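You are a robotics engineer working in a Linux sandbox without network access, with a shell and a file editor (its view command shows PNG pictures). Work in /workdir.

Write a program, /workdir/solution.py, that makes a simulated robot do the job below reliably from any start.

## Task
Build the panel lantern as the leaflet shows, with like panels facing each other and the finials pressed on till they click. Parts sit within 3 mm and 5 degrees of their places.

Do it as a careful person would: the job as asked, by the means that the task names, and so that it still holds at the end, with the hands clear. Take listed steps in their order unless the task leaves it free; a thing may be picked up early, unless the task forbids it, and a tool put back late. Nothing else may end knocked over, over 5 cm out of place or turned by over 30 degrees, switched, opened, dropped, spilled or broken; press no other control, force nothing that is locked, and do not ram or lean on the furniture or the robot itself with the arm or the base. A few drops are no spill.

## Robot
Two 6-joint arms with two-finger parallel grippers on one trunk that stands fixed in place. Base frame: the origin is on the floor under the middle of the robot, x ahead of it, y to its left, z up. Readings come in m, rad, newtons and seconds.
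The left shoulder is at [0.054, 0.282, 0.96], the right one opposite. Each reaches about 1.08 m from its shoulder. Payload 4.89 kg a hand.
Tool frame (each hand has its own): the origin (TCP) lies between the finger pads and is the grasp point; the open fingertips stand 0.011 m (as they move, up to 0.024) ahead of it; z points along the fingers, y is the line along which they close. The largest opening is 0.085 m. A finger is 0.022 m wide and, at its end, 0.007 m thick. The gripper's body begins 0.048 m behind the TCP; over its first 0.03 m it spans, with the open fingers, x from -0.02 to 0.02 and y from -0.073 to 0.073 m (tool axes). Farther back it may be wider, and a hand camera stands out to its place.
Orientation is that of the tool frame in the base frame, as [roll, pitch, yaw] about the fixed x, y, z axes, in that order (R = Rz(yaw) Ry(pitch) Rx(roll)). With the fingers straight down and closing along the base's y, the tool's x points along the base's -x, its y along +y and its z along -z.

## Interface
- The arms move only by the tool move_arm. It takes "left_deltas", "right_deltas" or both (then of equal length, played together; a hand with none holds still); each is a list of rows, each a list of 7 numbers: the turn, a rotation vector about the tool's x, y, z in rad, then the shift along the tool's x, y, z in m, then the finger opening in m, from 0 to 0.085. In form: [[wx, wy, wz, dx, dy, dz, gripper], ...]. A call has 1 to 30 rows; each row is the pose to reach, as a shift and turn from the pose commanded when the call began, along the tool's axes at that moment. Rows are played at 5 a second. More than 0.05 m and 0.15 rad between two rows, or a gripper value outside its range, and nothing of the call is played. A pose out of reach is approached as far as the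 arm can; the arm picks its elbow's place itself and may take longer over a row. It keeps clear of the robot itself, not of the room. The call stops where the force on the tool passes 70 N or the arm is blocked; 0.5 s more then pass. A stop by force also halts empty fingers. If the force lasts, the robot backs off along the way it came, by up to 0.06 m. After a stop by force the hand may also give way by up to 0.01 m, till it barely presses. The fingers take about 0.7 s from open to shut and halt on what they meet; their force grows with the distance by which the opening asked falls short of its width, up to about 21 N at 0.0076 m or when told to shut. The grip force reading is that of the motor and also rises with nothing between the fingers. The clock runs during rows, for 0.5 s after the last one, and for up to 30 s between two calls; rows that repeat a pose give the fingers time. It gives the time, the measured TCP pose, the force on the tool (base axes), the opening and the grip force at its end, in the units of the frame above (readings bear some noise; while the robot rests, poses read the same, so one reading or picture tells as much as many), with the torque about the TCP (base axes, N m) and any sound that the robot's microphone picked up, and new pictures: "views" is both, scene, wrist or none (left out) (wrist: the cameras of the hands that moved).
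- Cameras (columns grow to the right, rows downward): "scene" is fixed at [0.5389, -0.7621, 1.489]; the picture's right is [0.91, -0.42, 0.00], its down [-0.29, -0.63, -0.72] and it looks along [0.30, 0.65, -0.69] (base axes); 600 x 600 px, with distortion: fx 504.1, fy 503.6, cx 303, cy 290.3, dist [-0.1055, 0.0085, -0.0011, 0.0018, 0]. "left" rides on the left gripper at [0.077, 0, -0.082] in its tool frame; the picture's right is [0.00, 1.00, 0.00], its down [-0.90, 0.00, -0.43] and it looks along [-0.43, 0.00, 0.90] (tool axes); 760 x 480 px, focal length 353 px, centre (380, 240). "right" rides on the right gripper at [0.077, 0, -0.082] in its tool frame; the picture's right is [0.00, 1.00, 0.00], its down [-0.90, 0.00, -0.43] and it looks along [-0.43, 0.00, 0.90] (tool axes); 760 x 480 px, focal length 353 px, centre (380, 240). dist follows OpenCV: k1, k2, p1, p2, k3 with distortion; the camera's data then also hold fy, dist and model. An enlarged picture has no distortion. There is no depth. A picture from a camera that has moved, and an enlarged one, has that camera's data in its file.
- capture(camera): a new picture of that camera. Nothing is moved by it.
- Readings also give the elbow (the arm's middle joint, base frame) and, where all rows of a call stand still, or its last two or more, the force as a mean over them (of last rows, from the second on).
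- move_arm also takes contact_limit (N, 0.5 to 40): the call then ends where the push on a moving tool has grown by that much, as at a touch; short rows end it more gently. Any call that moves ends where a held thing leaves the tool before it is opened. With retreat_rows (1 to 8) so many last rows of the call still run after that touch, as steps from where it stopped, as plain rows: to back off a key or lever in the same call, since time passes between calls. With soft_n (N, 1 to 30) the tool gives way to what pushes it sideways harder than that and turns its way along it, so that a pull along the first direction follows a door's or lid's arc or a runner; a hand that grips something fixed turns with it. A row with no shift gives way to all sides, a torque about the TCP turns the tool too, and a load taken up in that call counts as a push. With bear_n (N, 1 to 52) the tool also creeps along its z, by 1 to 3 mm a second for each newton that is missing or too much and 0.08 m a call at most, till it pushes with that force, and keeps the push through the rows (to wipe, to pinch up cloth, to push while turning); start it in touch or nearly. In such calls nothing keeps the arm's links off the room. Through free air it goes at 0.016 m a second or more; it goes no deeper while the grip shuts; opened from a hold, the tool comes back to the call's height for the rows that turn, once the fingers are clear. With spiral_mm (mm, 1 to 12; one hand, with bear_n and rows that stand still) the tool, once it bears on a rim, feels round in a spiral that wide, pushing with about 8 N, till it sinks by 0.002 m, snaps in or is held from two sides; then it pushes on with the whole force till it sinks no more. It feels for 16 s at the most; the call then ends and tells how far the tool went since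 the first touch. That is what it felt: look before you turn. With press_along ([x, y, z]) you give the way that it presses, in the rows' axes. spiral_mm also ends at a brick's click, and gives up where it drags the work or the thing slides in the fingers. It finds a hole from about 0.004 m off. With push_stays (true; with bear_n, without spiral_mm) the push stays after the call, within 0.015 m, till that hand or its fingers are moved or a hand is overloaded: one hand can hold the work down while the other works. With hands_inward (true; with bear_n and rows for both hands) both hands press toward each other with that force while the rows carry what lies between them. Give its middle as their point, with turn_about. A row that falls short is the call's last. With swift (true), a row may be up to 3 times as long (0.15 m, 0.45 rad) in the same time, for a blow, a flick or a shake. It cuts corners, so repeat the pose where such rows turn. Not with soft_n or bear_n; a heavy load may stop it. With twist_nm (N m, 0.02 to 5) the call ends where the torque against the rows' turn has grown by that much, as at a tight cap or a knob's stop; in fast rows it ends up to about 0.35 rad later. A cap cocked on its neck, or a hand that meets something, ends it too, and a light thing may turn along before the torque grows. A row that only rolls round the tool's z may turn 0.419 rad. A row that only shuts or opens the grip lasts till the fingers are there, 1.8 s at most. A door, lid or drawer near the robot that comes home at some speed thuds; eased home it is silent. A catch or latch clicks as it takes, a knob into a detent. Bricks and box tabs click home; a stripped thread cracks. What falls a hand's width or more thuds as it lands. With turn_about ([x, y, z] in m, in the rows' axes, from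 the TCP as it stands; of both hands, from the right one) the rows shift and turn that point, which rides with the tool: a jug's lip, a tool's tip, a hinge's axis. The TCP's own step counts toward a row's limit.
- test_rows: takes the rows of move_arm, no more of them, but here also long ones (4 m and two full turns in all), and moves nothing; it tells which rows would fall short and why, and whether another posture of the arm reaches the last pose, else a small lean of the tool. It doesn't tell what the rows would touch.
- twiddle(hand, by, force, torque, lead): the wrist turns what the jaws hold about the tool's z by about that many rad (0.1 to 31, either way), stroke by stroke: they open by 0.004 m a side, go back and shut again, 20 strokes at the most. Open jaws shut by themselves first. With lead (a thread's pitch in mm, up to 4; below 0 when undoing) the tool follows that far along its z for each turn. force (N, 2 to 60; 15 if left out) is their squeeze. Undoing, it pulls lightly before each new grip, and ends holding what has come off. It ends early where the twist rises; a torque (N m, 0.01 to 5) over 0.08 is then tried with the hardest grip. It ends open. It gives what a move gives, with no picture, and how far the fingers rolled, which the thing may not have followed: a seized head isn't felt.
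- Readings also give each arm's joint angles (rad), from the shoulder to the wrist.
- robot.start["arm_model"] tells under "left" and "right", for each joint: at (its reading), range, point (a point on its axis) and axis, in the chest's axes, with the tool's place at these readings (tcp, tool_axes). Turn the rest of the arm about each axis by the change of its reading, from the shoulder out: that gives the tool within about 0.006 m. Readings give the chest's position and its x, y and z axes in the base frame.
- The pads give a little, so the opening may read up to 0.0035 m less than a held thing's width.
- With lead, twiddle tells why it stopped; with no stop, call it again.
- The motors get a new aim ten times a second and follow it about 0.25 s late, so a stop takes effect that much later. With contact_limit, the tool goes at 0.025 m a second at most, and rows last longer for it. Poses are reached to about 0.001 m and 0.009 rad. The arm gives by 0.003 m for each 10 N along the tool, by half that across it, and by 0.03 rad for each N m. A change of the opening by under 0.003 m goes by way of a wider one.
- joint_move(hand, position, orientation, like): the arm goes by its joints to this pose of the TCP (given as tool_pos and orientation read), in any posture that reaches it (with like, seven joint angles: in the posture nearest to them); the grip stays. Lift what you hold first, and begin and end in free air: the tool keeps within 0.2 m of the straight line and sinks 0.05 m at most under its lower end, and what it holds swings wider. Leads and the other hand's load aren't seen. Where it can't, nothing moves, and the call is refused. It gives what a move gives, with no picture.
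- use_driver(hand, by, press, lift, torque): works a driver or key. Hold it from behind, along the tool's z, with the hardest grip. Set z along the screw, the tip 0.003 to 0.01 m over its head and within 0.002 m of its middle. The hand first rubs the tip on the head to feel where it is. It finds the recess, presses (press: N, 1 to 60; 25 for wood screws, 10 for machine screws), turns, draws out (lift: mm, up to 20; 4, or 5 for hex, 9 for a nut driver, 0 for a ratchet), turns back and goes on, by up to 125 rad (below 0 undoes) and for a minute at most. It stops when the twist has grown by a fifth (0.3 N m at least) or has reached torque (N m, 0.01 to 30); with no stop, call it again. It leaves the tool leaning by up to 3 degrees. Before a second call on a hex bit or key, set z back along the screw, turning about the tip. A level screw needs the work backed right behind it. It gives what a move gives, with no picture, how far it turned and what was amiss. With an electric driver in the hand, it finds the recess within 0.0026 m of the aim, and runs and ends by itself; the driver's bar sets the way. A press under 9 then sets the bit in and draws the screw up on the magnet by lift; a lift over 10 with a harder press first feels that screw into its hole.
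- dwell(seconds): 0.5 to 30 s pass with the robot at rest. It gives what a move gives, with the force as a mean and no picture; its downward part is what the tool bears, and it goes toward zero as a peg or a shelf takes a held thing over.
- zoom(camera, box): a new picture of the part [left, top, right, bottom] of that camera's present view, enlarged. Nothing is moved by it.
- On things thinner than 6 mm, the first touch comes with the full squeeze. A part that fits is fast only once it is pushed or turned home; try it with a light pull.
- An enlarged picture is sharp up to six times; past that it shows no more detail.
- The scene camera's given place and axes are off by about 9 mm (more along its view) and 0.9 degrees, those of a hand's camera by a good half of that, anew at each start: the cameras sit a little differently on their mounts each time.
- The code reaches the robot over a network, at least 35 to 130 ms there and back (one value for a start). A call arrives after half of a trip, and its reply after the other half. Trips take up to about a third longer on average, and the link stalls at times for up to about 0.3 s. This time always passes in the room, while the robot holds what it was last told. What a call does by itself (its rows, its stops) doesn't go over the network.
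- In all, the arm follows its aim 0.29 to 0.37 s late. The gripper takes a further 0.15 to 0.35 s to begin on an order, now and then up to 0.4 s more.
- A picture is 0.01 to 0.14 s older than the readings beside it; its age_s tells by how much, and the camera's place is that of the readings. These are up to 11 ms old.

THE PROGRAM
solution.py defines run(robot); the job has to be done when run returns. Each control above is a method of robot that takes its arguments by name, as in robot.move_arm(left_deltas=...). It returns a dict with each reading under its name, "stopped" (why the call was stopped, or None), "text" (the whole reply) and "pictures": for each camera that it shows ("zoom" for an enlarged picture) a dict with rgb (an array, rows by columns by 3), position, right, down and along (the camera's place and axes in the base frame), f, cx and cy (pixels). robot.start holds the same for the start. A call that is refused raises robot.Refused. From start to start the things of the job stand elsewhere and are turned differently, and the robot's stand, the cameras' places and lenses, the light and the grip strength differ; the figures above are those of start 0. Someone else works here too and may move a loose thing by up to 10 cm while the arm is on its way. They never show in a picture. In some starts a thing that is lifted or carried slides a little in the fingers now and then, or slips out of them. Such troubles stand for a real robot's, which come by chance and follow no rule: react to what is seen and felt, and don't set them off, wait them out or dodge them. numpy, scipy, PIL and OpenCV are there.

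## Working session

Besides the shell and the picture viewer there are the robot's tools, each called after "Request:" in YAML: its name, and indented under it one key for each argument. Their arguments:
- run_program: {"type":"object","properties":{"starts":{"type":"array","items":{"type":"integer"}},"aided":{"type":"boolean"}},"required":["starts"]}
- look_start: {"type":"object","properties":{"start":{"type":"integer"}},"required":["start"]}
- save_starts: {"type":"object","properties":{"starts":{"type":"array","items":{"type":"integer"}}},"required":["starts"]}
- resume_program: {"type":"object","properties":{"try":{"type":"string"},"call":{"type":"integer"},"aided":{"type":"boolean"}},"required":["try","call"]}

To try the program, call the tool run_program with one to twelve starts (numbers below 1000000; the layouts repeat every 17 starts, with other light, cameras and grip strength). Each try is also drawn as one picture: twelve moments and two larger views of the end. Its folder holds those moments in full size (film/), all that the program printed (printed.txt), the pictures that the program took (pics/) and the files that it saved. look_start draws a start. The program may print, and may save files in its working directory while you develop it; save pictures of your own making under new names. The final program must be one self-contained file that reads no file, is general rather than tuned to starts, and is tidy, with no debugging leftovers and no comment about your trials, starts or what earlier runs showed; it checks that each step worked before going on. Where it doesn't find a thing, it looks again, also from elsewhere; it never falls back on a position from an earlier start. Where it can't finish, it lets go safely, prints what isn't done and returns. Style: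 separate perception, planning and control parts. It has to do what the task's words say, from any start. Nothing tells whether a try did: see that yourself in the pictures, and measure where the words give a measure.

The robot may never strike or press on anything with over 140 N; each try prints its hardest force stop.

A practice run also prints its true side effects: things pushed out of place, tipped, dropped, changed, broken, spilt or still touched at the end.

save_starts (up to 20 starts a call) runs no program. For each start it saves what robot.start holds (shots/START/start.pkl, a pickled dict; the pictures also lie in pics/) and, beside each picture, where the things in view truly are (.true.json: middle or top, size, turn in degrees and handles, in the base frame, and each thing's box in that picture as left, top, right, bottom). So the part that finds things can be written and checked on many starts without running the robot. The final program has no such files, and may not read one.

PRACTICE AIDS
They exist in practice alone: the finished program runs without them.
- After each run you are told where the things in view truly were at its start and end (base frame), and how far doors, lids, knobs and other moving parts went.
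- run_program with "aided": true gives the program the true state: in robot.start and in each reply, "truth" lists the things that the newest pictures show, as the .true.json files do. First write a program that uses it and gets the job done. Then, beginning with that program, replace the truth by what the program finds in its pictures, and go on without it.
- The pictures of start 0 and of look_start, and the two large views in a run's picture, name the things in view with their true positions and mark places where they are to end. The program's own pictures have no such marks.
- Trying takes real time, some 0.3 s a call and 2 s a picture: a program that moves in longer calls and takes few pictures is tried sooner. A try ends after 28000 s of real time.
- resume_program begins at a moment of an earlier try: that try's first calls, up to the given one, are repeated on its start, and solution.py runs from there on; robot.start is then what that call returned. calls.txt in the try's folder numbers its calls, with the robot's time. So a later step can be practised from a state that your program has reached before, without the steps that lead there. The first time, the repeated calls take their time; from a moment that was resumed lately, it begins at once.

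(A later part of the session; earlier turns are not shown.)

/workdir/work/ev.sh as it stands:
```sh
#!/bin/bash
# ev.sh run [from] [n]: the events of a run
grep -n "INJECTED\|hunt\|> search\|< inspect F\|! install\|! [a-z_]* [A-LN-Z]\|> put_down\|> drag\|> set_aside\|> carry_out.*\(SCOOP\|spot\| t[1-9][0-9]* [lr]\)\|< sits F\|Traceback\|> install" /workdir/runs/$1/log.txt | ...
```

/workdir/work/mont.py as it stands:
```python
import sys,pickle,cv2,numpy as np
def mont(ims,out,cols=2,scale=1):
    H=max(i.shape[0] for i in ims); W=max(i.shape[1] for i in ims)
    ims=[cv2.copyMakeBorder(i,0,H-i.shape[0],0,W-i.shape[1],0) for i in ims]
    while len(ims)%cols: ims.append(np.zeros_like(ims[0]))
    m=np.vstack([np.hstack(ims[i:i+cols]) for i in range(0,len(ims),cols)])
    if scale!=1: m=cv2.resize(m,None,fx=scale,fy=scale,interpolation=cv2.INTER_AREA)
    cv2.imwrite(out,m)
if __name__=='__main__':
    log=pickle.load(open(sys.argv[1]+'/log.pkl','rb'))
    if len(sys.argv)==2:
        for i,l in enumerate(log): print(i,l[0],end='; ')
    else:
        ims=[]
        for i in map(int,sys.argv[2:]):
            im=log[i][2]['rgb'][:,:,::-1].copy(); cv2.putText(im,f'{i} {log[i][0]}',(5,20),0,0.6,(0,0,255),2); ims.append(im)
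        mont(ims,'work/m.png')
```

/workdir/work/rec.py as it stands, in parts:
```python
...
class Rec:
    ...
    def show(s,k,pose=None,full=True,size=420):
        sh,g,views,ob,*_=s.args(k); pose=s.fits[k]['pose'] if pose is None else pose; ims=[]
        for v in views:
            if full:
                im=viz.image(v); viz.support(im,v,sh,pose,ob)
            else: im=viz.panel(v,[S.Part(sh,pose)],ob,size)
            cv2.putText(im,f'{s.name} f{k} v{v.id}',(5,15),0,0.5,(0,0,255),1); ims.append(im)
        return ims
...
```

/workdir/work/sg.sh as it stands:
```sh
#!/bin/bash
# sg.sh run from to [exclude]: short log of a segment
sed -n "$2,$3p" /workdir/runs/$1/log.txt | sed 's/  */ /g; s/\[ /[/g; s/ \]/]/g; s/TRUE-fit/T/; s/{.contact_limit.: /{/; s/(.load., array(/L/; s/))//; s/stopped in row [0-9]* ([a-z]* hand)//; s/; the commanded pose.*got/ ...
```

Request:
run_program:
  starts: [360,361,362,363,364,365,366,367,369,370,371,372]
  aided: true

```text
start 360: the program ran to its end; ended at 1200 s after 442 calls; force stops 0; side effects: none; picture: runs/035_start360/film.png
truly, at the start (base frame, m): battery candle middle [0.648, 0.114, 0.761], turned 158.0 degrees; opal chimney middle [0.646, -0.18, 0.777], turned -52.0 degrees; grooved post middle [0.719, 0.35, 0.835], turned -90.0 degrees; grooved post middle [0.784, 0.35, 0.835], turned -90.0 degrees; grooved post middle [0.849, 0.35, 0.835], turned -90.0 degrees; grooved post middle [0.914, 0.35, 0.835], turned -90.0 degrees; fabric panel middle [0.85, 0.24, 0.811], turned -90.0 degrees; fabric panel middle [0.718, 0.24, 0.812], turned -90.0 degrees; fabric panel middle [0.915, 0.24, 0.811], turned -90.0 degrees; fabric panel middle [0.785, 0.24, 0.811], turned -90.0 degrees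; crown frame middle [0.864, -0.15, 0.769], turned -90.0 degrees; opal diffuser middle [0.891, -0.32, 0.765], turned -38.0 degrees; finial middle [0.685, 0.046, 0.764], turned 169.0 degrees; finial middle [0.684, -0.006, 0.764], turned 146.0 degrees; finial middle [0.688, -0.288, 0.764], turned 56.0 degrees; finial middle [0.733, -0.262, 0.764], turned -112.0 degrees
truly, at the end (base frame, m): battery candle middle [0.87, 0.05, 0.799], turned 158.0 degrees; opal chimney middle [0.869, 0.05, 0.815], turned 136.0 degrees; grooved post middle [0.927, -0.008, 0.839], turned 0.0 degrees; grooved post middle [0.811, -0.008, 0.839], turned -90.0 degrees; grooved post middle [0.927, 0.108, 0.839], turned -90.0 degrees; grooved post middle [0.811, 0.108, 0.839], turned -90.0 degrees; fabric panel middle [0.811, 0.05, 0.837], turned -90.0 degrees; fabric panel middle [0.869, 0.108, 0.837], turned 0.0 degrees; fabric panel middle [0.927, 0.049, 0.837], turned -90.0 degrees; fabric panel middle [0.869, -0.008, 0.837], turned 0.0 degrees; crown frame middle [0.869, 0.05, 0.903], turned -90.0 degrees; opal diffuser middle [0.837, 0.023, 0.926], turned 0.0 degrees; finial middle [0.685, 0.046, 0.764], turned 169.0 degrees; finial middle [0.684, -0.006, 0.764], turned 146.0 degrees; finial middle [0.688, -0.288, 0.764], turned 56.0 degrees; finial middle [0.733, -0.262, 0.764], turned -112.0 degrees
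Trying again: the chimney slipped out of the fingers.
Trying again: the fingers closed to 0 mm on the chimney.
Trying again: the post slipped out of the fingers.
Trying again: the red panel slipped out of the fingers.
Trying again: the diffuser slipped out of the fingers.
Trying again: the diffuser cannot be taken straight to its place.
Trying again: the diffuser cannot be taken straight to its place.
Trying again: the diffuser cannot be taken straight to its place.
Trying again: the diffuser cannot be taken straight to its place.
Trying again: the diffuser cannot be taken straight to its place.
Trying again: the diffuser cannot be taken straight to its place.
Trying again: the diffuser cannot be taken straight to its place.
Giving up: the diffuser could not be fitted.
Not done: diffuser, finial, finial, finial, finial.
t 1200 s, cpu 295 s, 139 views, 438 calls, 714 MB

start 361: the program ran to its end; ended at 1442 s after 544 calls; force stops 0; side effects: none; picture: runs/035_start361/film.png
truly, at the start (base frame, m): battery candle middle [0.638, -0.429, 0.761], turned 65.0 degrees; opal chimney middle [0.749, -0.536, 0.777], turned 26.0 degrees; grooved post middle [0.719, 0.2, 0.835], turned -90.0 degrees; grooved post middle [0.784, 0.2, 0.835], turned -90.0 degrees; grooved post middle [0.849, 0.2, 0.835], turned -90.0 degrees; grooved post middle [0.914, 0.2, 0.835], turned -90.0 degrees; fabric panel middle [0.85, 0.09, 0.811], turned -90.0 degrees; fabric panel middle [0.718, 0.09, 0.812], turned -90.0 degrees; fabric panel middle [0.915, 0.09, 0.811], turned -90.0 degrees; fabric panel middle [0.785, 0.09, 0.811], turned -90.0 degrees; crown frame middle [0.864, -0.3, 0.769], turned -90.0 degrees; opal diffuser middle [0.896, -0.452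, 0.765], turned 91.0 degrees; finial middle [0.709, -0.148, 0.764], turned 1.0 degrees; finial middle [0.732, -0.417, 0.764], turned -59.0 degrees; finial middle [0.718, -0.023, 0.764], turned -2.0 degrees; finial middle [0.68, -0.207, 0.764], turned 42.0 degrees
truly, at the end (base frame, m): grooved post middle [0.927, -0.158, 0.839], turned -91.0 degrees; grooved post middle [0.811, -0.042, 0.839], turned 0.0 degrees; grooved post middle [0.927, -0.042, 0.839], turned -90.0 degrees; grooved post middle [0.811, -0.158, 0.839], turned 180.0 degrees; fabric panel middle [0.927, -0.1, 0.837], turned -90.0 degrees; fabric panel middle [0.869, -0.158, 0.837], turned -180.0 degrees; fabric panel middle [0.811, -0.101, 0.837], turned -90.0 degrees; fabric panel middle [0.869, -0.042, 0.837], turned 0.0 degrees; crown frame middle [0.869, -0.1, 0.903], turned -90.0 degrees; opal diffuser middle [0.868, -0.1, 0.915], turned 90.0 degrees; finial middle [0.811, -0.042, 0.921], turned -15.0 degrees; finial middle [0.811, -0.158, 0.921], turned -46.0 degrees; finial middle [0.927, -0.042, 0.921], turned -17.0 degrees; finial middle [0.927, -0.158, 0.921], turned 12.0 degrees
Trying again: the chimney slipped out of the fingers.
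Trying again: the post slipped out of the fingers.
Trying again: the post cannot be taken straight to its place.
Trying again: the post cannot be taken straight to its place.
Trying again: the diffuser slipped out of the fingers.
The lantern is built.
t 1442 s, cpu 317 s, 153 views, 541 calls, 425 MB

start 362: the program ran to its end; ended at 1736 s after 645 calls; force stops 0; side effects: ln chimney on the floor; picture: runs/035_start362/film.png
truly, at the start (base frame, m): battery candle middle [0.678, -0.179, 0.773], turned 141.0 degrees; opal chimney middle [0.825, -0.264, 0.789], turned 109.0 degrees; grooved post middle [0.719, 0.4, 0.835], turned -90.0 degrees; grooved post middle [0.784, 0.4, 0.835], turned -90.0 degrees; grooved post middle [0.849, 0.4, 0.835], turned -90.0 degrees; grooved post middle [0.914, 0.4, 0.835], turned -90.0 degrees; fabric panel middle [0.85, 0.29, 0.811], turned -90.0 degrees; fabric panel middle [0.718, 0.29, 0.812], turned -90.0 degrees; fabric panel middle [0.915, 0.29, 0.811], turned -90.0 degrees; fabric panel middle [0.785, 0.29, 0.811], turned -90.0 degrees; crown frame middle [0.864, -0.1, 0.769], turned -90.0 degrees; opal diffuser middle [0.932, -0.28, 0.765], turned -115.0 degrees; finial middle [0.815, 0.236, 0.764], turned 19.0 degrees; finial middle [0.651, -0.297, 0.752], turned 78.0 degrees; finial middle [0.649, -0.057, 0.752], turned -37.0 degrees; finial middle [0.804, -0.325, 0.752], turned 152.0 degrees
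truly, at the end (base frame, m): battery candle middle [0.869, 0.099, 0.799], turned 170.0 degrees; opal chimney middle [0.963, -0.442, 0.026], turned -33.0 degrees; grooved post middle [0.811, 0.157, 0.839], turned -90.0 degrees; grooved post middle [0.927, 0.041, 0.839], turned -89.0 degrees; grooved post middle [0.927, 0.157, 0.839], turned 0.0 degrees; grooved post middle [0.811, 0.042, 0.839], turned -1.0 degrees; fabric panel middle [0.928, 0.099, 0.837], turned -90.0 degrees; fabric panel middle [0.719, 0.29, 0.811], turned -90.0 degrees; fabric panel middle [0.811, 0.1, 0.837], turned -90.0 degrees; fabric panel middle [0.784, 0.289, 0.811], turned -90.0 degrees; crown frame middle [0.864, -0.1, 0.769], turned -90.0 degrees; opal diffuser middle [0.932, -0.28, 0.765], turned -115.0 degrees; finial middle [0.83, 0.208, 0.762], turned -17.0 degrees; finial middle [0.651, -0.297, 0.752], turned 78.0 degrees; finial middle [0.649, -0.057, 0.752], turned -37.0 degrees; finial middle [0.804, -0.325, 0.752], turned 152.0 degrees
Trying again: the candle slipped out of the fingers.
Trying again: the post slipped out of the fingers.
Trying again: the blue panel slipped out of the fingers.
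Trying again: the red panel does not go in.
Trying again: the chimney cannot be taken straight to its place.
Trying again: the chimney cannot be taken straight to its place.
Trying again: the chimney cannot be taken straight to its place.
Trying again: the chimney slipped out of the fingers.
 (*low, *(low + share * size))])
  File "solution.py", line 1557, in call
    return control(**arguments)
  File "solution.py", line 2227, in zoom
    if _tm.time()-_T0>_CAP: raise RuntimeError('dev time cap')
                            ^^^^^^^^^^^^^^^^^^^^^^^^^^^^^^^^^^
RuntimeError: dev time cap

t 1736 s, cpu 466 s, 222 views, 641 calls, 610 MB

start 363: the program ran to its end; ended at 1670 s after 595 calls; force stops 0; side effects: ln knob1 on the floor; picture: runs/035_start363/film.png
truly, at the start (base frame, m): battery candle middle [0.658, -0.192, 0.768], turned -166.0 degrees; opal chimney middle [0.726, -0.088, 0.789], turned 40.0 degrees; grooved post middle [0.719, 0.3, 0.835], turned -90.0 degrees; grooved post middle [0.784, 0.3, 0.835], turned -90.0 degrees; grooved post middle [0.849, 0.3, 0.835], turned -90.0 degrees; grooved post middle [0.914, 0.3, 0.835], turned -90.0 degrees; fabric panel middle [0.85, 0.19, 0.811], turned -90.0 degrees; fabric panel middle [0.718, 0.19, 0.811], turned -90.0 degrees; fabric panel middle [0.915, 0.19, 0.811], turned -90.0 degrees; fabric panel middle [0.785, 0.19, 0.811], turned -90.0 degrees; crown frame middle [0.864, -0.2, 0.769], turned -90.0 degrees; opal diffuser middle [0.851, -0.4, 0.765], turned -122.0 degrees; finial middle [0.656, -0.339, 0.752], turned -51.0 degrees; finial middle [0.708, 0.108, 0.764], turned -55.0 degrees; finial middle [0.73, 0.038, 0.764], turned -4.0 degrees; finial middle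 [0.676, -0.437, 0.752], turned -32.0 degrees
truly, at the end (base frame, m): battery candle middle [0.869, -0.001, 0.799], turned 103.0 degrees; opal chimney middle [0.869, 0.0, 0.815], turned 40.0 degrees; grooved post middle [0.811, -0.058, 0.839], turned -90.0 degrees; grooved post middle [0.927, 0.058, 0.839], turned -90.0 degrees; grooved post middle [0.927, -0.058, 0.839], turned 0.0 degrees; grooved post middle [0.811, 0.058, 0.839], turned -89.0 degrees; fabric panel middle [0.811, 0.0, 0.837], turned -90.0 degrees; fabric panel middle [0.868, -0.058, 0.837], turned 180.0 degrees; fabric panel middle [0.927, 0.0, 0.837], turned -90.0 degrees; fabric panel middle [0.869, 0.058, 0.837], turned 180.0 degrees; crown frame middle [0.869, -0.001, 0.903], turned -90.0 degrees; opal diffuser middle [0.869, -0.001, 0.915], turned -90.0 degrees; finial middle [0.927, 0.058, 0.921], turned -169.0 degrees; finial middle [0.368, 0.354, 0.012], turned 138.0 degrees; finial middle [0.927, -0.058, 0.921], turned -48.0 degrees; finial middle [0.811, -0.058, 0.921], turned -33.0 degrees
Trying again: the post slipped out of the fingers.
Trying again: the red panel slipped out of the fingers.
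Trying again: the red panel cannot be taken straight to its place.
Trying again: the crown slipped out of the fingers.
Trying again: the finial is not where it was.
Trying again: no finial is to be found.
 (*low, *(low + share * size))])
  File "solution.py", line 1557, in call
    return control(**arguments)
  File "solution.py", line 2227, in zoom
    if _tm.time()-_T0>_CAP: raise RuntimeError('dev time cap')
                            ^^^^^^^^^^^^^^^^^^^^^^^^^^^^^^^^^^
RuntimeError: dev time cap

t 1670 s, cpu 500 s, 195 views, 592 calls, 399 MB

start 364: the program ran to its end; ended at 1054 s after 417 calls; force stops 0; side effects: none; picture: runs/035_start364/film.png
truly, at the start (base frame, m): battery candle middle [0.642, 0.234, 0.761], turned -120.0 degrees; opal chimney middle [0.724, -0.141, 0.789], turned 12.0 degrees; grooved post middle [0.719, 0.3, 0.835], turned -90.0 degrees; grooved post middle [0.784, 0.3, 0.835], turned -90.0 degrees; grooved post middle [0.849, 0.3, 0.835], turned -90.0 degrees; grooved post middle [0.914, 0.3, 0.835], turned -90.0 degrees; fabric panel middle [0.85, 0.19, 0.811], turned -90.0 degrees; fabric panel middle [0.718, 0.19, 0.812], turned -90.0 degrees; fabric panel middle [0.915, 0.19, 0.811], turned -90.0 degrees; fabric panel middle [0.785, 0.19, 0.811], turned -90.0 degrees; crown frame middle [0.864, -0.2, 0.769], turned -90.0 degrees; opal diffuser middle [0.894, -0.446, 0.761], turned -113.0 degrees; finial middle [1.007, -0.107, 0.752], turned 124.0 degrees; finial middle [0.638, -0.082, 0.752], turned -67.0 degrees; finial middle [0.718, 0.027, 0.764], turned 107.0 degrees; finial middle [0.646, -0.031, 0.752], turned -24.0 degrees
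truly, at the end (base frame, m): battery candle middle [0.868, 0.0, 0.799], turned -120.0 degrees; opal chimney middle [0.87, 0.0, 0.815], turned 24.0 degrees; grooved post middle [0.811, -0.059, 0.839], turned 180.0 degrees; grooved post middle [0.927, 0.057, 0.839], turned -90.0 degrees; grooved post middle [0.927, -0.058, 0.839], turned 0.0 degrees; grooved post middle [0.811, 0.058, 0.839], turned -90.0 degrees; fabric panel middle [0.81, 0.0, 0.837], turned -90.0 degrees; fabric panel middle [0.869, -0.058, 0.837], turned -179.0 degrees; fabric panel middle [0.927, -0.001, 0.837], turned -90.0 degrees; fabric panel middle [0.869, 0.057, 0.837], turned 0.0 degrees; crown frame middle [0.869, -0.001, 0.903], turned -90.0 degrees; opal diffuser middle [0.849, -0.015, 0.924], turned -88.0 degrees; finial middle [0.638, -0.082, 0.752], turned -67.0 degrees; finial middle [0.718, 0.027, 0.764], turned 107.0 degrees; finial middle [0.646, -0.031, 0.752], turned -24.0 degrees
Trying again: the chimney slipped out of the fingers.
Trying again: the red panel slipped out of the fingers.
Trying again: the red panel cannot be taken straight to its place.
Trying again: the diffuser slipped out of the fingers.
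Trying again: the diffuser cannot be taken straight to its place.
Trying again: the diffuser cannot be taken straight to its place.
Trying again: the diffuser cannot be taken straight to its place.
Trying again: the diffuser cannot be taken straight to its place.
Trying again: the diffuser cannot be taken straight to its place.
Trying again: the diffuser cannot be taken straight to its place.
Trying again: the diffuser cannot be taken straight to its place.
Giving up: the diffuser could not be fitted.
Not done: diffuser, finial, finial, finial, finial.
t 1054 s, cpu 255 s, 125 views, 414 calls, 716 MB

start 365: the program ran to its end; ended at 1522 s after 620 calls; force stops 0; side effects: none; picture: runs/035_start365/film.png
truly, at the start (base frame, m): battery candle middle [0.701, 0.187, 0.773], turned -128.0 degrees; opal chimney middle [0.679, -0.003, 0.789], turned 25.0 degrees; grooved post middle [0.719, 0.4, 0.835], turned -90.0 degrees; grooved post middle [0.784, 0.4, 0.835], turned -90.0 degrees; grooved post middle [0.849, 0.4, 0.835], turned -90.0 degrees; grooved post middle [0.914, 0.4, 0.835], turned -90.0 degrees; fabric panel middle [0.85, 0.29, 0.811], turned -90.0 degrees; fabric panel middle [0.718, 0.29, 0.811], turned -90.0 degrees; fabric panel middle [0.915, 0.29, 0.811], turned -90.0 degrees; fabric panel middle [0.785, 0.29, 0.811], turned -90.0 degrees; crown frame middle [0.864, -0.1, 0.769], turned -90.0 degrees; opal diffuser middle [0.727, -0.282, 0.765], turned -94.0 degrees; finial middle [0.976, 0.043, 0.752], turned -51.0 degrees; finial middle [0.742, 0.015, 0.764], turned 149.0 degrees; finial middle [0.877, -0.203, 0.764], turned 123.0 degrees; finial middle [0.854, -0.306, 0.764], turned 28.0 degrees
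truly, at the end (base frame, m): battery candle middle [0.869, 0.099, 0.799], turned -152.0 degrees; opal chimney middle [0.869, 0.1, 0.815], turned 40.0 degrees; grooved post middle [0.811, 0.041, 0.839], turned -90.0 degrees; grooved post middle [0.927, 0.042, 0.839], turned -89.0 degrees; grooved post middle [0.811, 0.157, 0.839], turned -90.0 degrees; grooved post middle [0.927, 0.158, 0.839], turned -90.0 degrees; fabric panel middle [0.927, 0.1, 0.837], turned -90.0 degrees; fabric panel middle [0.869, 0.157, 0.837], turned 0.0 degrees; fabric panel middle [0.811, 0.099, 0.837], turned -90.0 degrees; fabric panel middle [0.869, 0.041, 0.837], turned 1.0 degrees; crown frame middle [0.87, 0.099, 0.903], turned 180.0 degrees; opal diffuser middle [0.87, 0.1, 0.915], turned -90.0 degrees; finial middle [0.811, 0.041, 0.921], turned -64.0 degrees; finial middle [0.927, 0.042, 0.921], turned 137.0 degrees; finial middle [0.811, 0.157, 0.921], turned 123.0 degrees; finial middle [0.927, 0.158, 0.921], turned -15.0 degrees
Trying again: the candle slipped out of the fingers.
Trying again: the crown slipped out of the fingers.
Trying again: the finial slipped out of the fingers.
Trying again: the finial cannot be taken straight to its place.
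Trying again: the finial cannot be taken straight to its place.
The lantern is built.
t 1522 s, cpu 272 s, 171 views, 617 calls, 382 MB

start 366: the program ran to its end; ended at 1281 s after 509 calls; force stops 0; side effects: none; picture: runs/035_start366/film.png
truly, at the start (base frame, m): battery candle middle [0.64, 0.196, 0.761], turned -70.0 degrees; opal chimney middle [0.735, -0.205, 0.789], turned 87.0 degrees; grooved post middle [0.719, 0.2, 0.835], turned -90.0 degrees; grooved post middle [0.784, 0.2, 0.835], turned -90.0 degrees; grooved post middle [0.849, 0.2, 0.835], turned -90.0 degrees; grooved post middle [0.914, 0.2, 0.835], turned -90.0 degrees; fabric panel middle [0.85, 0.09, 0.811], turned -90.0 degrees; fabric panel middle [0.718, 0.09, 0.812], turned -90.0 degrees; fabric panel middle [0.915, 0.09, 0.811], turned -90.0 degrees; fabric panel middle [0.785, 0.09, 0.811], turned -90.0 degrees; crown frame middle [0.864, -0.3, 0.769], turned -90.0 degrees; opal diffuser middle [0.937, -0.514, 0.765], turned -46.0 degrees; finial middle [0.653, -0.167, 0.75], turned 93.0 degrees; finial middle [0.765, -0.542, 0.752], turned -90.0 degrees; finial middle [0.728, -0.044, 0.764], turned 47.0 degrees; finial middle [0.732, -0.122, 0.764], turned 51.0 degrees
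truly, at the end (base frame, m): battery candle middle [0.869, -0.1, 0.799], turned -86.0 degrees; grooved post middle [0.927, -0.159, 0.839], turned -91.0 degrees; grooved post middle [0.927, -0.043, 0.839], turned -90.0 degrees; grooved post middle [0.811, -0.158, 0.839], turned 180.0 degrees; grooved post middle [0.811, -0.043, 0.839], turned 180.0 degrees; fabric panel middle [0.927, -0.101, 0.837], turned -90.0 degrees; fabric panel middle [0.869, -0.158, 0.837], turned 180.0 degrees; fabric panel middle [0.811, -0.1, 0.837], turned 90.0 degrees; fabric panel middle [0.87, -0.043, 0.837], turned 0.0 degrees; crown frame middle [0.869, -0.101, 0.903], turned -90.0 degrees; opal diffuser middle [0.869, -0.101, 0.915], turned 0.0 degrees; finial middle [0.927, -0.159, 0.921], turned -99.0 degrees; finial middle [0.811, -0.158, 0.921], turned -120.0 degrees; finial middle [0.927, -0.043, 0.921], turned 32.0 degrees; finial middle [0.811, -0.043, 0.921], turned 36.0 degrees
Trying again: the post slipped out of the fingers.
Trying again: the blue panel slipped out of the fingers.
Trying again: the blue panel cannot be taken straight to its place.
Trying again: the finial slipped out of the fingers.
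The lantern is built.
t 1281 s, cpu 244 s, 148 views, 506 calls, 396 MB

start 367: the program ran to its end; ended at 1206 s after 488 calls; force stops 0; side effects: none; picture: runs/035_start367/film.png
truly, at the start (base frame, m): battery candle middle [0.679, -0.248, 0.773], turned -93.0 degrees; opal chimney middle [0.643, -0.184, 0.783], turned 84.0 degrees; grooved post middle [0.719, 0.3, 0.835], turned -90.0 degrees; grooved post middle [0.784, 0.3, 0.835], turned -90.0 degrees; grooved post middle [0.849, 0.3, 0.835], turned -90.0 degrees; grooved post middle [0.914, 0.3, 0.835], turned -90.0 degrees; fabric panel middle [0.85, 0.19, 0.811], turned -90.0 degrees; fabric panel middle [0.718, 0.19, 0.811], turned -90.0 degrees; fabric panel middle [0.915, 0.19, 0.811], turned -90.0 degrees; fabric panel middle [0.785, 0.19, 0.811], turned -90.0 degrees; crown frame middle [0.864, -0.2, 0.769], turned -90.0 degrees; opal diffuser middle [0.864, -0.444, 0.761], turned -124.0 degrees; finial middle [0.624, 0.039, 0.752], turned -138.0 degrees; finial middle [0.744, -0.282, 0.764], turned -43.0 degrees; finial middle [0.703, -0.107, 0.764], turned 33.0 degrees; finial middle [0.956, -0.313, 0.764], turned -151.0 degrees
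truly, at the end (base frame, m): battery candle middle [0.869, 0.0, 0.799], turned -125.0 degrees; opal chimney middle [0.869, 0.0, 0.815], turned -93.0 degrees; grooved post middle [0.811, -0.058, 0.839], turned -180.0 degrees; grooved post middle [0.927, 0.057, 0.839], turned -90.0 degrees; grooved post middle [0.927, -0.058, 0.839], turned -1.0 degrees; grooved post middle [0.811, 0.058, 0.839], turned -90.0 degrees; fabric panel middle [0.811, 0.0, 0.837], turned -90.0 degrees; fabric panel middle [0.868, -0.058, 0.837], turned 180.0 degrees; fabric panel middle [0.927, -0.001, 0.837], turned -90.0 degrees; fabric panel middle [0.869, 0.058, 0.837], turned 0.0 degrees; crown frame middle [0.869, -0.001, 0.903], turned -90.0 degrees; opal diffuser middle [0.869, -0.001, 0.915], turned -90.0 degrees; finial middle [0.927, 0.057, 0.921], turned -93.0 degrees; finial middle [0.811, -0.058, 0.921], turned -13.0 degrees; finial middle [0.811, 0.058, 0.921], turned 22.0 degrees; finial middle [0.927, -0.058, 0.921], turned 177.0 degrees
Trying again: the candle slipped out of the fingers.
Trying again: the chimney slipped out of the fingers.
Trying again: the diffuser slipped out of the fingers.
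Trying again: the finial slipped out of the fingers.
The lantern is built.
t 1206 s, cpu 220 s, 145 views, 485 calls, 421 MB

start 369: the program ran to its end; ended at 1490 s after 604 calls; force stops 0; side effects: none; picture: runs/035_start369/film.png
truly, at the start (base frame, m): battery candle middle [0.638, 0.03, 0.761], turned 67.0 degrees; opal chimney middle [0.646, -0.436, 0.766], turned -52.0 degrees; grooved post middle [0.719, 0.3, 0.835], turned -90.0 degrees; grooved post middle [0.784, 0.3, 0.835], turned -90.0 degrees; grooved post middle [0.849, 0.3, 0.835], turned -90.0 degrees; grooved post middle [0.914, 0.3, 0.835], turned -90.0 degrees; fabric panel middle [0.85, 0.19, 0.811], turned -90.0 degrees; fabric panel middle [0.718, 0.19, 0.812], turned -90.0 degrees; fabric panel middle [0.915, 0.19, 0.811], turned -90.0 degrees; fabric panel middle [0.785, 0.19, 0.811], turned -90.0 degrees; crown frame middle [0.864, -0.2, 0.769], turned -90.0 degrees; opal diffuser middle [0.878, -0.406, 0.765], turned -146.0 degrees; finial middle [0.733, -0.142, 0.764], turned 25.0 degrees; finial middle [0.813, 0.13, 0.764], turned -7.0 degrees; finial middle [0.641, -0.07, 0.752], turned 167.0 degrees; finial middle [0.655, -0.292, 0.75], turned -92.0 degrees
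truly, at the end (base frame, m): battery candle middle [0.87, 0.0, 0.799], turned 102.0 degrees; grooved post middle [0.812, -0.059, 0.839], turned -180.0 degrees; grooved post middle [0.928, -0.058, 0.839], turned 1.0 degrees; grooved post middle [0.812, 0.057, 0.839], turned -89.0 degrees; grooved post middle [0.928, 0.058, 0.839], turned -88.0 degrees; fabric panel middle [0.812, 0.0, 0.837], turned -90.0 degrees; fabric panel middle [0.869, -0.059, 0.837], turned -180.0 degrees; fabric panel middle [0.928, 0.0, 0.837], turned -90.0 degrees; fabric panel middle [0.87, 0.057, 0.837], turned 0.0 degrees; crown frame middle [0.87, -0.001, 0.903], turned -90.0 degrees; opal diffuser middle [0.87, 0.0, 0.916], turned -90.0 degrees; finial middle [0.928, -0.058, 0.921], turned -4.0 degrees; finial middle [0.928, 0.058, 0.921], turned -112.0 degrees; finial middle [0.812, 0.057, 0.921], turned 168.0 degrees; finial middle [0.812, -0.058, 0.921], turned 146.0 degrees
Trying again: the candle slipped out of the fingers.
Trying again: the candle cannot be taken straight to its place.
Trying again: the chimney slipped out of the fingers.
Trying again: the post slipped out of the fingers.
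Trying again: the red panel slipped out of the fingers.
Trying again: the red panel cannot be taken straight to its place.
Trying again: the diffuser slipped out of the fingers.
The lantern is built.
t 1490 s, cpu 276 s, 178 views, 599 calls, 382 MB

start 370: the program ran to its end; ended at 1379 s after 549 calls; force stops 0; side effects: none; picture: runs/035_start370/film.png
truly, at the start (base frame, m): battery candle middle [0.646, -0.052, 0.761], turned -105.0 degrees; opal chimney middle [0.688, -0.384, 0.789], turned 94.0 degrees; grooved post middle [0.719, 0.25, 0.835], turned -90.0 degrees; grooved post middle [0.784, 0.25, 0.835], turned -90.0 degrees; grooved post middle [0.849, 0.25, 0.835], turned -90.0 degrees; grooved post middle [0.914, 0.25, 0.835], turned -90.0 degrees; fabric panel middle [0.85, 0.14, 0.811], turned -90.0 degrees; fabric panel middle [0.718, 0.14, 0.811], turned -90.0 degrees; fabric panel middle [0.915, 0.14, 0.811], turned -90.0 degrees; fabric panel middle [0.785, 0.14, 0.811], turned -90.0 degrees; crown frame middle [0.864, -0.25, 0.769], turned -90.0 degrees; opal diffuser middle [0.867, -0.492, 0.761], turned -45.0 degrees; finial middle [0.809, 0.062, 0.764], turned 165.0 degrees; finial middle [0.7, -0.452, 0.764], turned 138.0 degrees; finial middle [0.727, -0.498, 0.752], turned -131.0 degrees; finial middle [0.763, -0.132, 0.764], turned -114.0 degrees
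truly, at the end (base frame, m): battery candle middle [0.868, -0.051, 0.799], turned -55.0 degrees; grooved post middle [0.927, -0.108, 0.839], turned -90.0 degrees; grooved post middle [0.927, 0.007, 0.839], turned -91.0 degrees; grooved post middle [0.811, -0.108, 0.839], turned -91.0 degrees; grooved post middle [0.811, 0.008, 0.839], turned -90.0 degrees; fabric panel middle [0.811, -0.05, 0.837], turned -90.0 degrees; fabric panel middle [0.869, -0.109, 0.837], turned 180.0 degrees; fabric panel middle [0.927, -0.051, 0.837], turned -90.0 degrees; fabric panel middle [0.87, 0.008, 0.837], turned 0.0 degrees; crown frame middle [0.869, -0.05, 0.903], turned -90.0 degrees; opal diffuser middle [0.869, -0.05, 0.915], turned 0.0 degrees; finial middle [0.927, -0.108, 0.921], turned 161.0 degrees; finial middle [0.811, 0.008, 0.921], turned 138.0 degrees; finial middle [0.811, -0.108, 0.921], turned -101.0 degrees; finial middle [0.927, 0.007, 0.921], turned -88.0 degrees
Trying again: the candle slipped out of the fingers.
Trying again: the chimney slipped out of the fingers.
Trying again: the blue panel slipped out of the fingers.
Trying again: the blue panel cannot be taken straight to its place.
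Trying again: the finial slipped out of the fingers.
The lantern is built.
t 1379 s, cpu 219 s, 158 views, 545 calls, 395 MB

start 371: the program ran to its end; ended at 1440 s after 567 calls; force stops 0; side effects: none; picture: runs/035_start371/film.png
truly, at the start (base frame, m): battery candle middle [0.742, -0.186, 0.773], turned 158.0 degrees; opal chimney middle [0.675, -0.299, 0.789], turned 82.0 degrees; grooved post middle [0.719, 0.35, 0.835], turned -90.0 degrees; grooved post middle [0.784, 0.35, 0.835], turned -90.0 degrees; grooved post middle [0.849, 0.35, 0.835], turned -90.0 degrees; grooved post middle [0.914, 0.35, 0.835], turned -90.0 degrees; fabric panel middle [0.85, 0.24, 0.811], turned -90.0 degrees; fabric panel middle [0.718, 0.24, 0.811], turned -90.0 degrees; fabric panel middle [0.915, 0.24, 0.811], turned -90.0 degrees; fabric panel middle [0.785, 0.24, 0.811], turned -90.0 degrees; crown frame middle [0.864, -0.15, 0.769], turned -90.0 degrees; opal diffuser middle [0.831, -0.312, 0.765], turned -25.0 degrees; finial middle [0.717, -0.355, 0.764], turned 151.0 degrees; finial middle [0.756, -0.05, 0.764], turned -147.0 degrees; finial middle [0.663, -0.041, 0.752], turned -81.0 degrees; finial middle [0.988, -0.174, 0.752], turned -107.0 degrees
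truly, at the end (base frame, m): grooved post middle [0.927, -0.009, 0.839], turned -90.0 degrees; grooved post middle [0.811, -0.008, 0.839], turned -90.0 degrees; grooved post middle [0.927, 0.108, 0.839], turned -90.0 degrees; grooved post middle [0.811, 0.108, 0.839], turned -90.0 degrees; fabric panel middle [0.811, 0.05, 0.837], turned -90.0 degrees; fabric panel middle [0.869, 0.108, 0.837], turned 0.0 degrees; fabric panel middle [0.927, 0.05, 0.837], turned -90.0 degrees; fabric panel middle [0.868, -0.008, 0.837], turned 0.0 degrees; crown frame middle [0.869, 0.05, 0.903], turned -90.0 degrees; opal diffuser middle [0.868, 0.05, 0.916], turned 0.0 degrees; finial middle [0.811, -0.008, 0.921], turned -179.0 degrees; finial middle [0.927, 0.107, 0.921], turned -102.0 degrees; finial middle [0.811, 0.108, 0.921], turned -114.0 degrees; finial middle [0.927, -0.009, 0.921], turned -123.0 degrees
Trying again: the candle slipped out of the fingers.
Trying again: the chimney slipped out of the fingers.
Trying again: the post slipped out of the fingers.
Trying again: the red panel slipped out of the fingers.
Trying again: the finial slipped out of the fingers.
The lantern is built.
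t 1440 s, cpu 312 s, 179 views, 562 calls, 399 MB

start 372: the program ran to its end; ended at 1572 s after 682 calls; force stops 0; side effects: none; picture: runs/035_start372/film.png
truly, at the start (base frame, m): battery candle middle [0.723, 0.143, 0.773], turned 55.0 degrees; opal chimney middle [0.71, -0.435, 0.766], turned -9.0 degrees; grooved post middle [0.719, 0.35, 0.835], turned -90.0 degrees; grooved post middle [0.784, 0.35, 0.835], turned -90.0 degrees; grooved post middle [0.849, 0.35, 0.835], turned -90.0 degrees; grooved post middle [0.914, 0.35, 0.835], turned -90.0 degrees; fabric panel middle [0.85, 0.24, 0.811], turned -90.0 degrees; fabric panel middle [0.718, 0.24, 0.811], turned -90.0 degrees; fabric panel middle [0.915, 0.24, 0.811], turned -90.0 degrees; fabric panel middle [0.785, 0.24, 0.811], turned -90.0 degrees; crown frame middle [0.864, -0.15, 0.769], turned -90.0 degrees; opal diffuser middle [0.832, -0.373, 0.763], turned -10.0 degrees; finial middle [0.849, 0.164, 0.764], turned -4.0 degrees; finial middle [0.922, -0.301, 0.764], turned -15.0 degrees; finial middle [0.752, -0.287, 0.764], turned 9.0 degrees; finial middle [0.693, -0.026, 0.764], turned -75.0 degrees
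truly, at the end (base frame, m): battery candle middle [0.868, 0.049, 0.799], turned 15.0 degrees; opal chimney middle [0.869, 0.049, 0.815], turned -10.0 degrees; grooved post middle [0.927, -0.008, 0.839], turned -90.0 degrees; grooved post middle [0.811, -0.009, 0.839], turned -89.0 degrees; grooved post middle [0.926, 0.108, 0.839], turned -90.0 degrees; grooved post middle [0.811, 0.108, 0.839], turned -90.0 degrees; fabric panel middle [0.916, 0.24, 0.811], turned -90.0 degrees; fabric panel middle [0.719, 0.24, 0.811], turned -90.0 degrees; fabric panel middle [0.849, 0.24, 0.811], turned 90.0 degrees; fabric panel middle [0.784, 0.24, 0.811], turned -90.0 degrees; crown frame middle [0.864, -0.15, 0.769], turned -90.0 degrees; opal diffuser middle [0.831, -0.375, 0.763], turned -9.0 degrees; finial middle [0.734, 0.049, 0.764], turned 11.0 degrees; finial middle [0.922, -0.301, 0.764], turned -15.0 degrees; finial middle [0.752, -0.287, 0.764], turned 9.0 degrees; finial middle [0.693, -0.026, 0.764], turned -74.0 degrees
Trying again: the candle slipped out of the fingers.
Trying again: the post slipped out of the fingers.
Trying again: the blue panel slipped out of the fingers.
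Trying again: the blue panel does not go in.
Trying again: the blue panel does not go in.
 (*low, *(low + share * size))])
  File "solution.py", line 1557, in call
    return control(**arguments)
  File "solution.py", line 2227, in zoom
    if _tm.time()-_T0>_CAP: raise RuntimeError('dev time cap')
                            ^^^^^^^^^^^^^^^^^^^^^^^^^^^^^^^^^^
RuntimeError: dev time cap

t 1572 s, cpu 329 s, 168 views, 680 calls, 417 MB
```

```bash
cd /workdir/work; for r in 360 364; do W=150 ./ev.sh 035_start$r 5 80 | tail -24 | head -12; echo; done
```

```text
1038:1092.0 > install diffuser 0
1051:1107.6 > set_aside diffuser@[-33 -29 138] t168
1053:1107.6 > drag_free diffuser@[-33 -29 138] t168
1055:1107.6 ! install ('the diffuser no straight')
1056:1107.6 > install diffuser 0
1069:1121.9 > set_aside diffuser@[-33 -29 138] t168
1071:1121.9 > drag_free diffuser@[-33 -29 138] t168
1073:1121.9 ! install ('the diffuser no straight')
1074:1121.9 > install diffuser 0
1087:1139.2 > set_aside diffuser@[-33 -29 138] t168
1089:1139.2 > drag_free diffuser@[-33 -29 138] t168
1091:1139.2 ! install ('the diffuser no straight')

981: 957.6 > install diffuser 0
994: 971.5 > set_aside diffuser@[-22 -16 135] t170
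996: 971.5 > drag_free diffuser@[-22 -16 135] t170
998: 971.5 ! install ('the diffuser no straight')
999: 971.5 > install diffuser 0
1012: 983.8 > set_aside diffuser@[-22 -16 135] t170
1014: 983.8 > drag_free diffuser@[-22 -16 135] t170
1016: 983.8 ! install ('the diffuser no straight')
1017: 983.8 > install diffuser 0
1030: 997.4 > set_aside diffuser@[-22 -16 136] t170
1032: 997.4 > drag_free diffuser@[-22 -16 136] t170
1034: 997.4 ! install ('the diffuser no straight')
```

```bash
cd /workdir/work; W=150 ./ev.sh 035_start362 5 80 | tail -32; echo; W=150 ./ev.sh 035_start372 5 80 | tail -22; echo;  W=150 ./ev.sh 035_start363 5 80 | grep -v "finial@" | tail -22
```

```text
1171:1216.2 hunt 6 chimney@[-5 -73 31] t84 [139, 140] vote 0.93 T [2.1 3.4 -4.5] t91
1178:1242.3 hunt 7 chimney@[-4 -71 30] t81 [139, 140, 145, 146, 147] vote 0.93 T [1.2 1.7 -4 ] t91
1190:1242.3 ! install ('the chimney no straight')
1205:1272.5 > install chimney 0
1222:1281.3 > set_aside chimney@[-3 -70 26] t89
1223:1281.3 > carry_out chimney@[-3 -70 26] t89 right t30 c1.0 (0, 0) to spot [-165 -30 -26]
1270:1323.0 ! install ('the chimney no straight')
1285:1330.0 > install chimney 0
1309:1361.8 INJECTED drop of chimney row 9 of 21
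1314:1370.8 > search chimney 1
1335:1391.1 hunt 8 chimney@[-213 173 -8] t81 [162, 163] vote 0.01 T [306.7 -714.7 -743 ] t90
1355:1424.2 hunt 9 chimney@[-294 -150 -96] t44 [168, 169] vote 0.02 T [387.9 -392 -655.1] t90
1361:1440.6 hunt 10 chimney@[-101 -40 143] t105 [174, 175] vote 0.00 T [195 -501.9 -894.2] t90
1367:1453.6 hunt 11 chimney@[-12 12 85] t127 [176, 177] vote 0.00 T [105.4 -553.5 -835.9] t90
1380:1480.3 hunt 12 chimney@[117 -43 11] t140 [178, 179] vote 0.00 T [-23.4 -498.5 -761.5] t90
1386:1496.0 hunt 13 chimney@[-301 -443 -109] t54 [182, 183] vote -0.02 T [395.2 -98.3 -642.3] t90
1392:1508.6 hunt 14 chimney@[263 -367 153] t92 [184, 185] vote 0.00 T [-168.7 -174.5 -903.4] t90
1398:1520.5 hunt 15 chimney@[-192 662 5] t52 [186, 187] vote 0.07 T [285.5 -1204.1 -756 ] t90
1405:1536.0 hunt 16 chimney@[-207 671 4] t140 [186, 187, 188, 189, 190] vote 0.01 T [301.1 -1213 -754.6] t90
1435:1569.0 hunt 17 chimney@[204 620 6] t132 [191, 192] vote 0.00 T [-109.9 -1162.1 -756.8] t90
1437:1569.0 ! install ('the chimney slipped out of the fingers')
1452:1584.3 > install chimney 0
1453:1584.3 > search chimney 1
1459:1592.7 hunt 18 chimney@[133 198 1] t65 [199, 200] vote 0.00 T [-39.6 -739.1 -752 ] t90
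1479:1628.1 hunt 19 chimney@[81 -37 172] t64 [201, 202] vote 0.00 T [13.1 -504.4 -923 ] t90
1499:1663.8 hunt 20 chimney@[25 269 18] t128 [207, 208] vote 0.00 T [68.4 -810.9 -768.6] t90
1512:1688.4 hunt 21 chimney@[347 -172 97] t97 [213, 214] vote 0.00 T [-253 -369.5 -848 ] t90
1518:1702.0 hunt 22 chimney@[-294 -187 -94] t59 [217, 218] vote 0.07 T [388.3 -354.8 -656.5] t90
1525:1719.2 hunt 23 chimney@[-303 -195 -128] t44 [217, 218, 219, 220, 221] vote -0.16 T [396.9 -346.8 -622.4] t90
1537:1736.4 ! search RuntimeError('dev time cap')
1538:1736.4 ! install RuntimeError('dev time cap')
1539:1736.4 Traceback (most recent call last):

690: 820.5 > install blue panel 0
809: 915.8 > put_down blue panel@[37 1 209] t0 left t55^ c4.6 (0, 0)
1189:1250.0 > search blue panel 1
1196:1261.9 hunt 16 blue panel@[102 208 29] t84 [130, 131] vote 1.11 T [0.7 -4.9 -9 ] t69
1203:1282.1 hunt 17 blue panel@[100 202 19] t101 [130, 131, 132, 133, 134] vote 1.08 T [3.1 1.6 1.1] t69
1209:1282.1 ! install ('the blue panel does not go in')
1223:1300.1 > install blue panel 0
1224:1300.1 > set_aside blue panel@[103 203 18] t69
1225:1300.1 > carry_out blue panel@[103 203 18] t69 left t90 c2.2 (0, 0) SCOOP 27 to spot [-19 131 26]
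1382:1408.5 > put_down blue panel@[-18 190 83] t90 left t90 c2.2 (0, 0) SCOOP 27 to spot [-20 130 27]
1501:1480.5 < inspect False
1502:1480.5 > search blue panel 1
1508:1489.3 hunt 18 blue panel@[-21 192 -2] t88 [158, 159] vote 0.95 T [2.6 -1.8 1.2] t90
1515:1506.7 hunt 19 blue panel@[-19 191 -4] t91 [158, 159, 160, 161, 162] vote 1.16 T [1.1 -1.1 2.6] t90
1522:1506.7 ! install ('the blue panel does not go in')
1536:1523.9 > install blue panel 0
1537:1523.9 > set_aside blue panel@[-18 191 -3] t90
1538:1523.9 > carry_out blue panel@[-18 191 -3] t90 left t0 c4.8 (0, 0) SCOOP 54 to spot [-20 190 -25]
1574:1571.6 ! carry_out RuntimeError('dev time cap')
1575:1571.6 ! set_aside RuntimeError('dev time cap')
1576:1571.6 ! install RuntimeError('dev time cap')
1577:1571.6 Traceback (most recent call last):

803: 776.1 > install red panel 3
804: 776.1 > carry_out red panel@[-148 190 33] t3 left t30 c1.3 (0, 0)
869: 832.2 > install crown 0
884: 852.3 INJECTED drop of crown row 12 of 18
889: 861.5 > search crown 1
896: 874.6 hunt 4 crown@[-0 -48 147] t15 [100, 101] vote 0.65 T [-0.1 0.6 -1.2] t16
903: 897.6 hunt 5 crown@[0 -47 146] t16 [100, 101, 102, 103, 104] vote 0.64 T [-0.5 0.2 -0.9] t16
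907: 897.6 ! install ('the crown slipped out of the fingers')
925: 918.2 > install crown 0
926: 918.2 > carry_out crown@[-0 -48 145] t16 right t30 c0.4 (0, 0)
1105:1088.6 > install finial 1
1113:1106.8 < inspect False
1114:1106.8 > search finial 3
1204:1309.5 ! install ('the finial is not where it was')
1320:1431.4 > install finial 3
1321:1431.4 > search finial 1
1377:1571.7 ! install ('no finial is to be found')
1378:1571.7 > install finial 3
1379:1571.7 > search finial 1
1430:1669.9 ! search RuntimeError('dev time cap')
1431:1669.9 ! install RuntimeError('dev time cap')
1432:1669.9 Traceback (most recent call last):
```

```bash
cd /workdir/work; W=150 ./ev.sh 035_start360 5 80 | grep -A6 "drop of diffuser"; W=150 ./ev.sh 035_start364 5 80 | grep -A6 "drop of diffuser"; for r in 361 367 369; do  W=150 ./ev.sh 035_start$r 5 80 | grep -A4 "drop of diffuser"; done; grep -n "TRUE" ../runs/035_start360/log.txt | tail -1;  grep -n "TRUE" ../runs/035_start364/log.txt | tail -1; python3 - <<'E'
from rec import *
ims=[]
for n in ('035_start360','035_start364'):
    r=Rec(n); k=max(i for i,f in enumerate(r.fits) if f['shape']=='diffuser'); ims+=r.show(k)[:2]
mont(ims,'m.png',2,0.8)
E
```

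```text
974:1001.8 INJECTED drop of diffuser row 14 of 20
979:1011.3 > search diffuser 1
1000:1039.2 hunt 4 diffuser@[-30 -33 131] t168 [116, 117] vote 0.63 T [-2.1 6.3 18.7] t12
1007:1064.9 hunt 5 diffuser@[-39 -25 149] t7 [116, 117, 122, 123, 124] vote 0.74 T [6.4 -2.2 0.8] t12
1019:1064.9 ! install ('the diffuser slipped out of the fingers')
1020:1064.9 > install diffuser 0
1033:1092.0 > set_aside diffuser@[-34 -29 138] t169
919: 874.3 INJECTED drop of diffuser row 17 of 20
936: 893.2 < inspect False
937: 893.2 > search diffuser 1
943: 902.9 hunt 2 diffuser@[-6 -9 112] t17 [106, 107] vote 0.63 T [-14 -5.7 34.9] t10
950: 930.2 hunt 3 diffuser@[-30 -18 151] t7 [106, 107, 108, 109, 110] vote 0.84 T [10.1 3.9 -3.5] t10
962: 930.2 ! install ('the diffuser slipped out of the fingers')
963: 930.2 > install diffuser 0
1016:1061.6 INJECTED drop of diffuser row 9 of 22
1021:1070.8 > search diffuser 1
1036:1085.6 ! install ('the diffuser slipped out of the fingers')
1037:1085.6 > install diffuser 0
1046:1092.3 > carry_out diffuser@[-2 -287 -10] t4 right t30 c0.3 (0, 0)
1159:1166.8 INJECTED drop of diffuser row 8 of 10
1174:1183.8 ! install ('the diffuser slipped out of the fingers')
1408:1420.9 > install finial 3
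1418:1429.8 > carry_out finial@[-214 -292 -27] t89 right t60^ c1.9 (0, 0)
1139:1181.8    fit 486 diffuser [137, 138] 0.25/209 mid [-37.8 -20.5 169.8] d0 [-4.8  8.5 -0.4] dR [-1.5 -2.7  0.7] tilt168.7 TRUE-fit [  5.2  -6.5 -20.3] t12
1082:1041.2    fit 471 diffuser [123, 124] 0.23/189 mid [-29.7 -15.8 163.7] d0 [-8.9  0.1 -3.4] dR [ 1.2 -5.7  1. ] tilt174.1 TRUE-fit [  9.6   1.5 -16.7] t10
```

View /workdir/work/m.png

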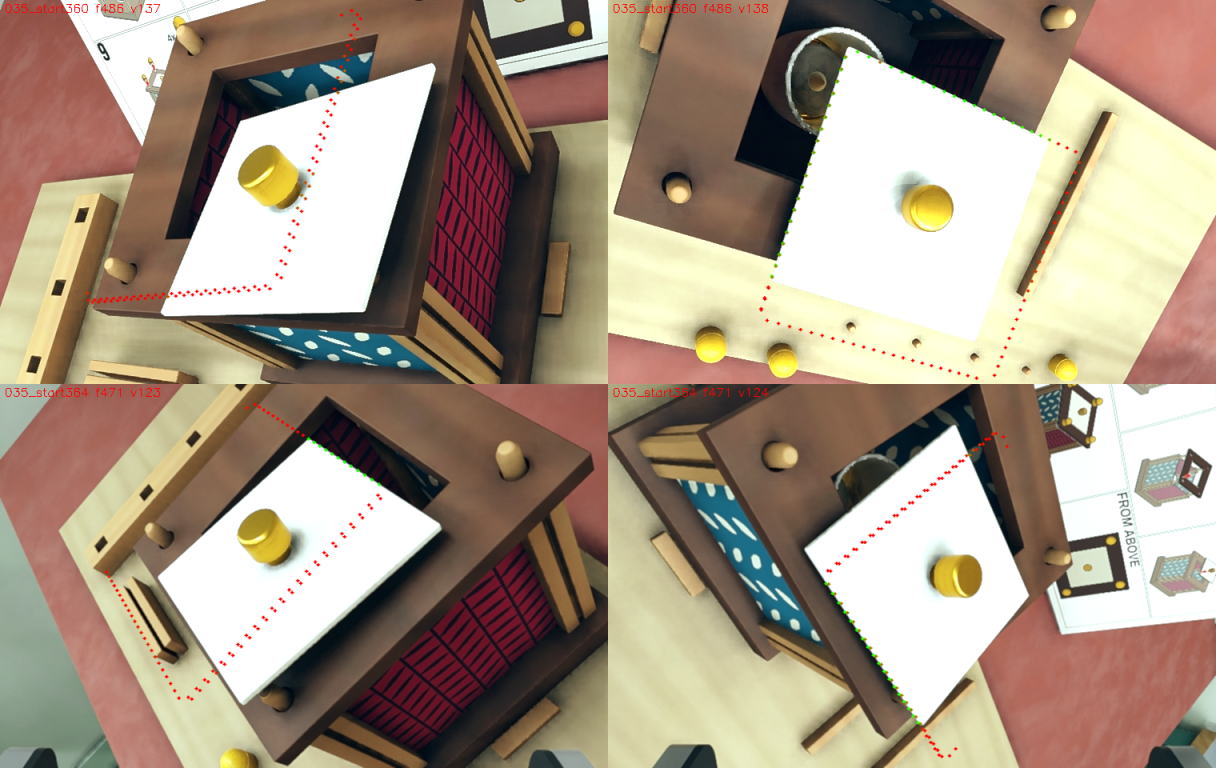

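```bash
cd /workdir/work; W=140 ./sg.sh 035_start360 1007 1018;  W=140 ./sg.sh 035_start364 950 961; W=150 ./ev.sh 035_start372 5 80 | grep -B1 -A12 "drop of blue" | grep -v hunt
```

```text
1064.9 hunt 5 diffuser@[-39. -25. 149.] t7 [116,117,122,123,124] vote 0.74 T [6.4 -2.2 0.8] t12
1064.9 fit 434 diffuser [116,117,122,123,124] 0.74/875 mid [-32.3 -27.2 147.2] d0 [5. -2.8 -1.4] tilt11.8 T [-0.3 0.3 2.4] t12
1064.9 fit 435 diffuser [116,117,122,123,124] 0.74/875 mid [-32.3 -27.2 147.2] d0 [0. 0. -0.] tilt11.8 T [-0.3 0.3 2.4] t12
1064.9 fit 436 diffuser [116,117,122,123,124] 0.18/503 mid [-32.4 -20.5 155.] d0 [6.6 4.2 5.7] tilt81.2 T [-0.2 -6.5 -5.5] t12
1064.9 fit 437 diffuser [116,117,122,123,124] 0.20/503 mid [-31.4 -19.3 155.1] d0 [0.9 1.1 0.3] tilt82.0 T [-1.2 -7.6 -5.6] t12
1064.9 fit 438 diffuser [116,117,122,123,124] 0.18/376 mid [-37.5 -27.4 154.4] d0 [1.8 -1.4 8.4] tilt103.8 T [4.9 0.4 -4.9] t12
1064.9 fit 439 diffuser [116,117,122,123,124] 0.19/379 mid [-37.5 -27.5 154.4] d0 [-0. -0.3 -0.] tilt103.7 T [5. 0.5 -4.9] t12
1064.9 fit 440 diffuser [116,117,122,123,124] 0.76/453 mid [-33.8 -28.5 137.7] d0 [6.9 -3.5 -11.2] tilt168.0 T [1.2 1.6 11.8] t12
1064.9 fit 441 diffuser [116,117,122,123,124] 0.76/453 mid [-33.8 -28.5 137.7] d0 [0. -0. -0.] tilt167.9 T [1.2 1.6 11.8] t12
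1064.9 > identify diffuser
1064.9 < identify Fit 0.20 [-12. -15.9 0.6]
1064.9 ! carry_out Mishap('the diffuser slipped out of the fingers')
 930.2 hunt 3 diffuser@[-30. -18. 151.] t7 [106,107,108,109,110] vote 0.84 T [10.1 3.9 -3.5] t10
 930.2 fit 419 diffuser [106,107,108,109,110] 0.78/837 mid [-20.7 -15.1 144.8] d0 [7.2 3.2 -5.6] tilt10.0 T [0.7 0.8 2.2] t10
 930.2 fit 420 diffuser [106,107,108,109,110] 0.78/837 mid [-20.7 -15.1 144.8] d0 [0. 0. -0.] tilt10.0 T [0.7 0.8 2.2] t10
 930.2 fit 421 diffuser [106,107,108,109,110] 0.24/474 mid [-21.1 -20.3 152.8] d0 [7.6 -1.9 2.2] tilt96.5 T [1. 5.9 -5.8] t10
 930.2 fit 422 diffuser [106,107,108,109,110] 0.23/489 mid [-21.1 -20.4 152.8] d0 [0. -0.1 0.] tilt96.7 T [1.1 6. -5.8] t10
 930.2 fit 423 diffuser [106,107,108,109,110] 0.12/566 mid [-32.2 -14.7 150.5] d0 [-2.1 4.3 -0.1] tilt91.7 T [12.2 0.3 -3.5] t10
 930.2 fit 424 diffuser [106,107,108,109,110] 0.12/563 mid [-32.4 -14.7 150.7] d0 [-0.2 0. 0.1] tilt91.6 T [12.4 0.3 -3.6] t10
 930.2 fit 425 diffuser [106,107,108,109,110] 0.79/435 mid [-22. -16.2 135.6] d0 [10.3 2. -15.] tilt170.1 T [2. 1.9 11.4] t10
 930.2 fit 426 diffuser [106,107,108,109,110] 0.80/435 mid [-22. -16.2 135.6] d0 [0. 0. -0.] tilt170.1 T [2. 1.8 11.4] t10
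 930.2 > identify diffuser
 930.2 < identify Fit 0.33 [-16.3 -0.7 2.9]
 930.2 ! carry_out Mishap('the diffuser slipped out of the fingers')
```

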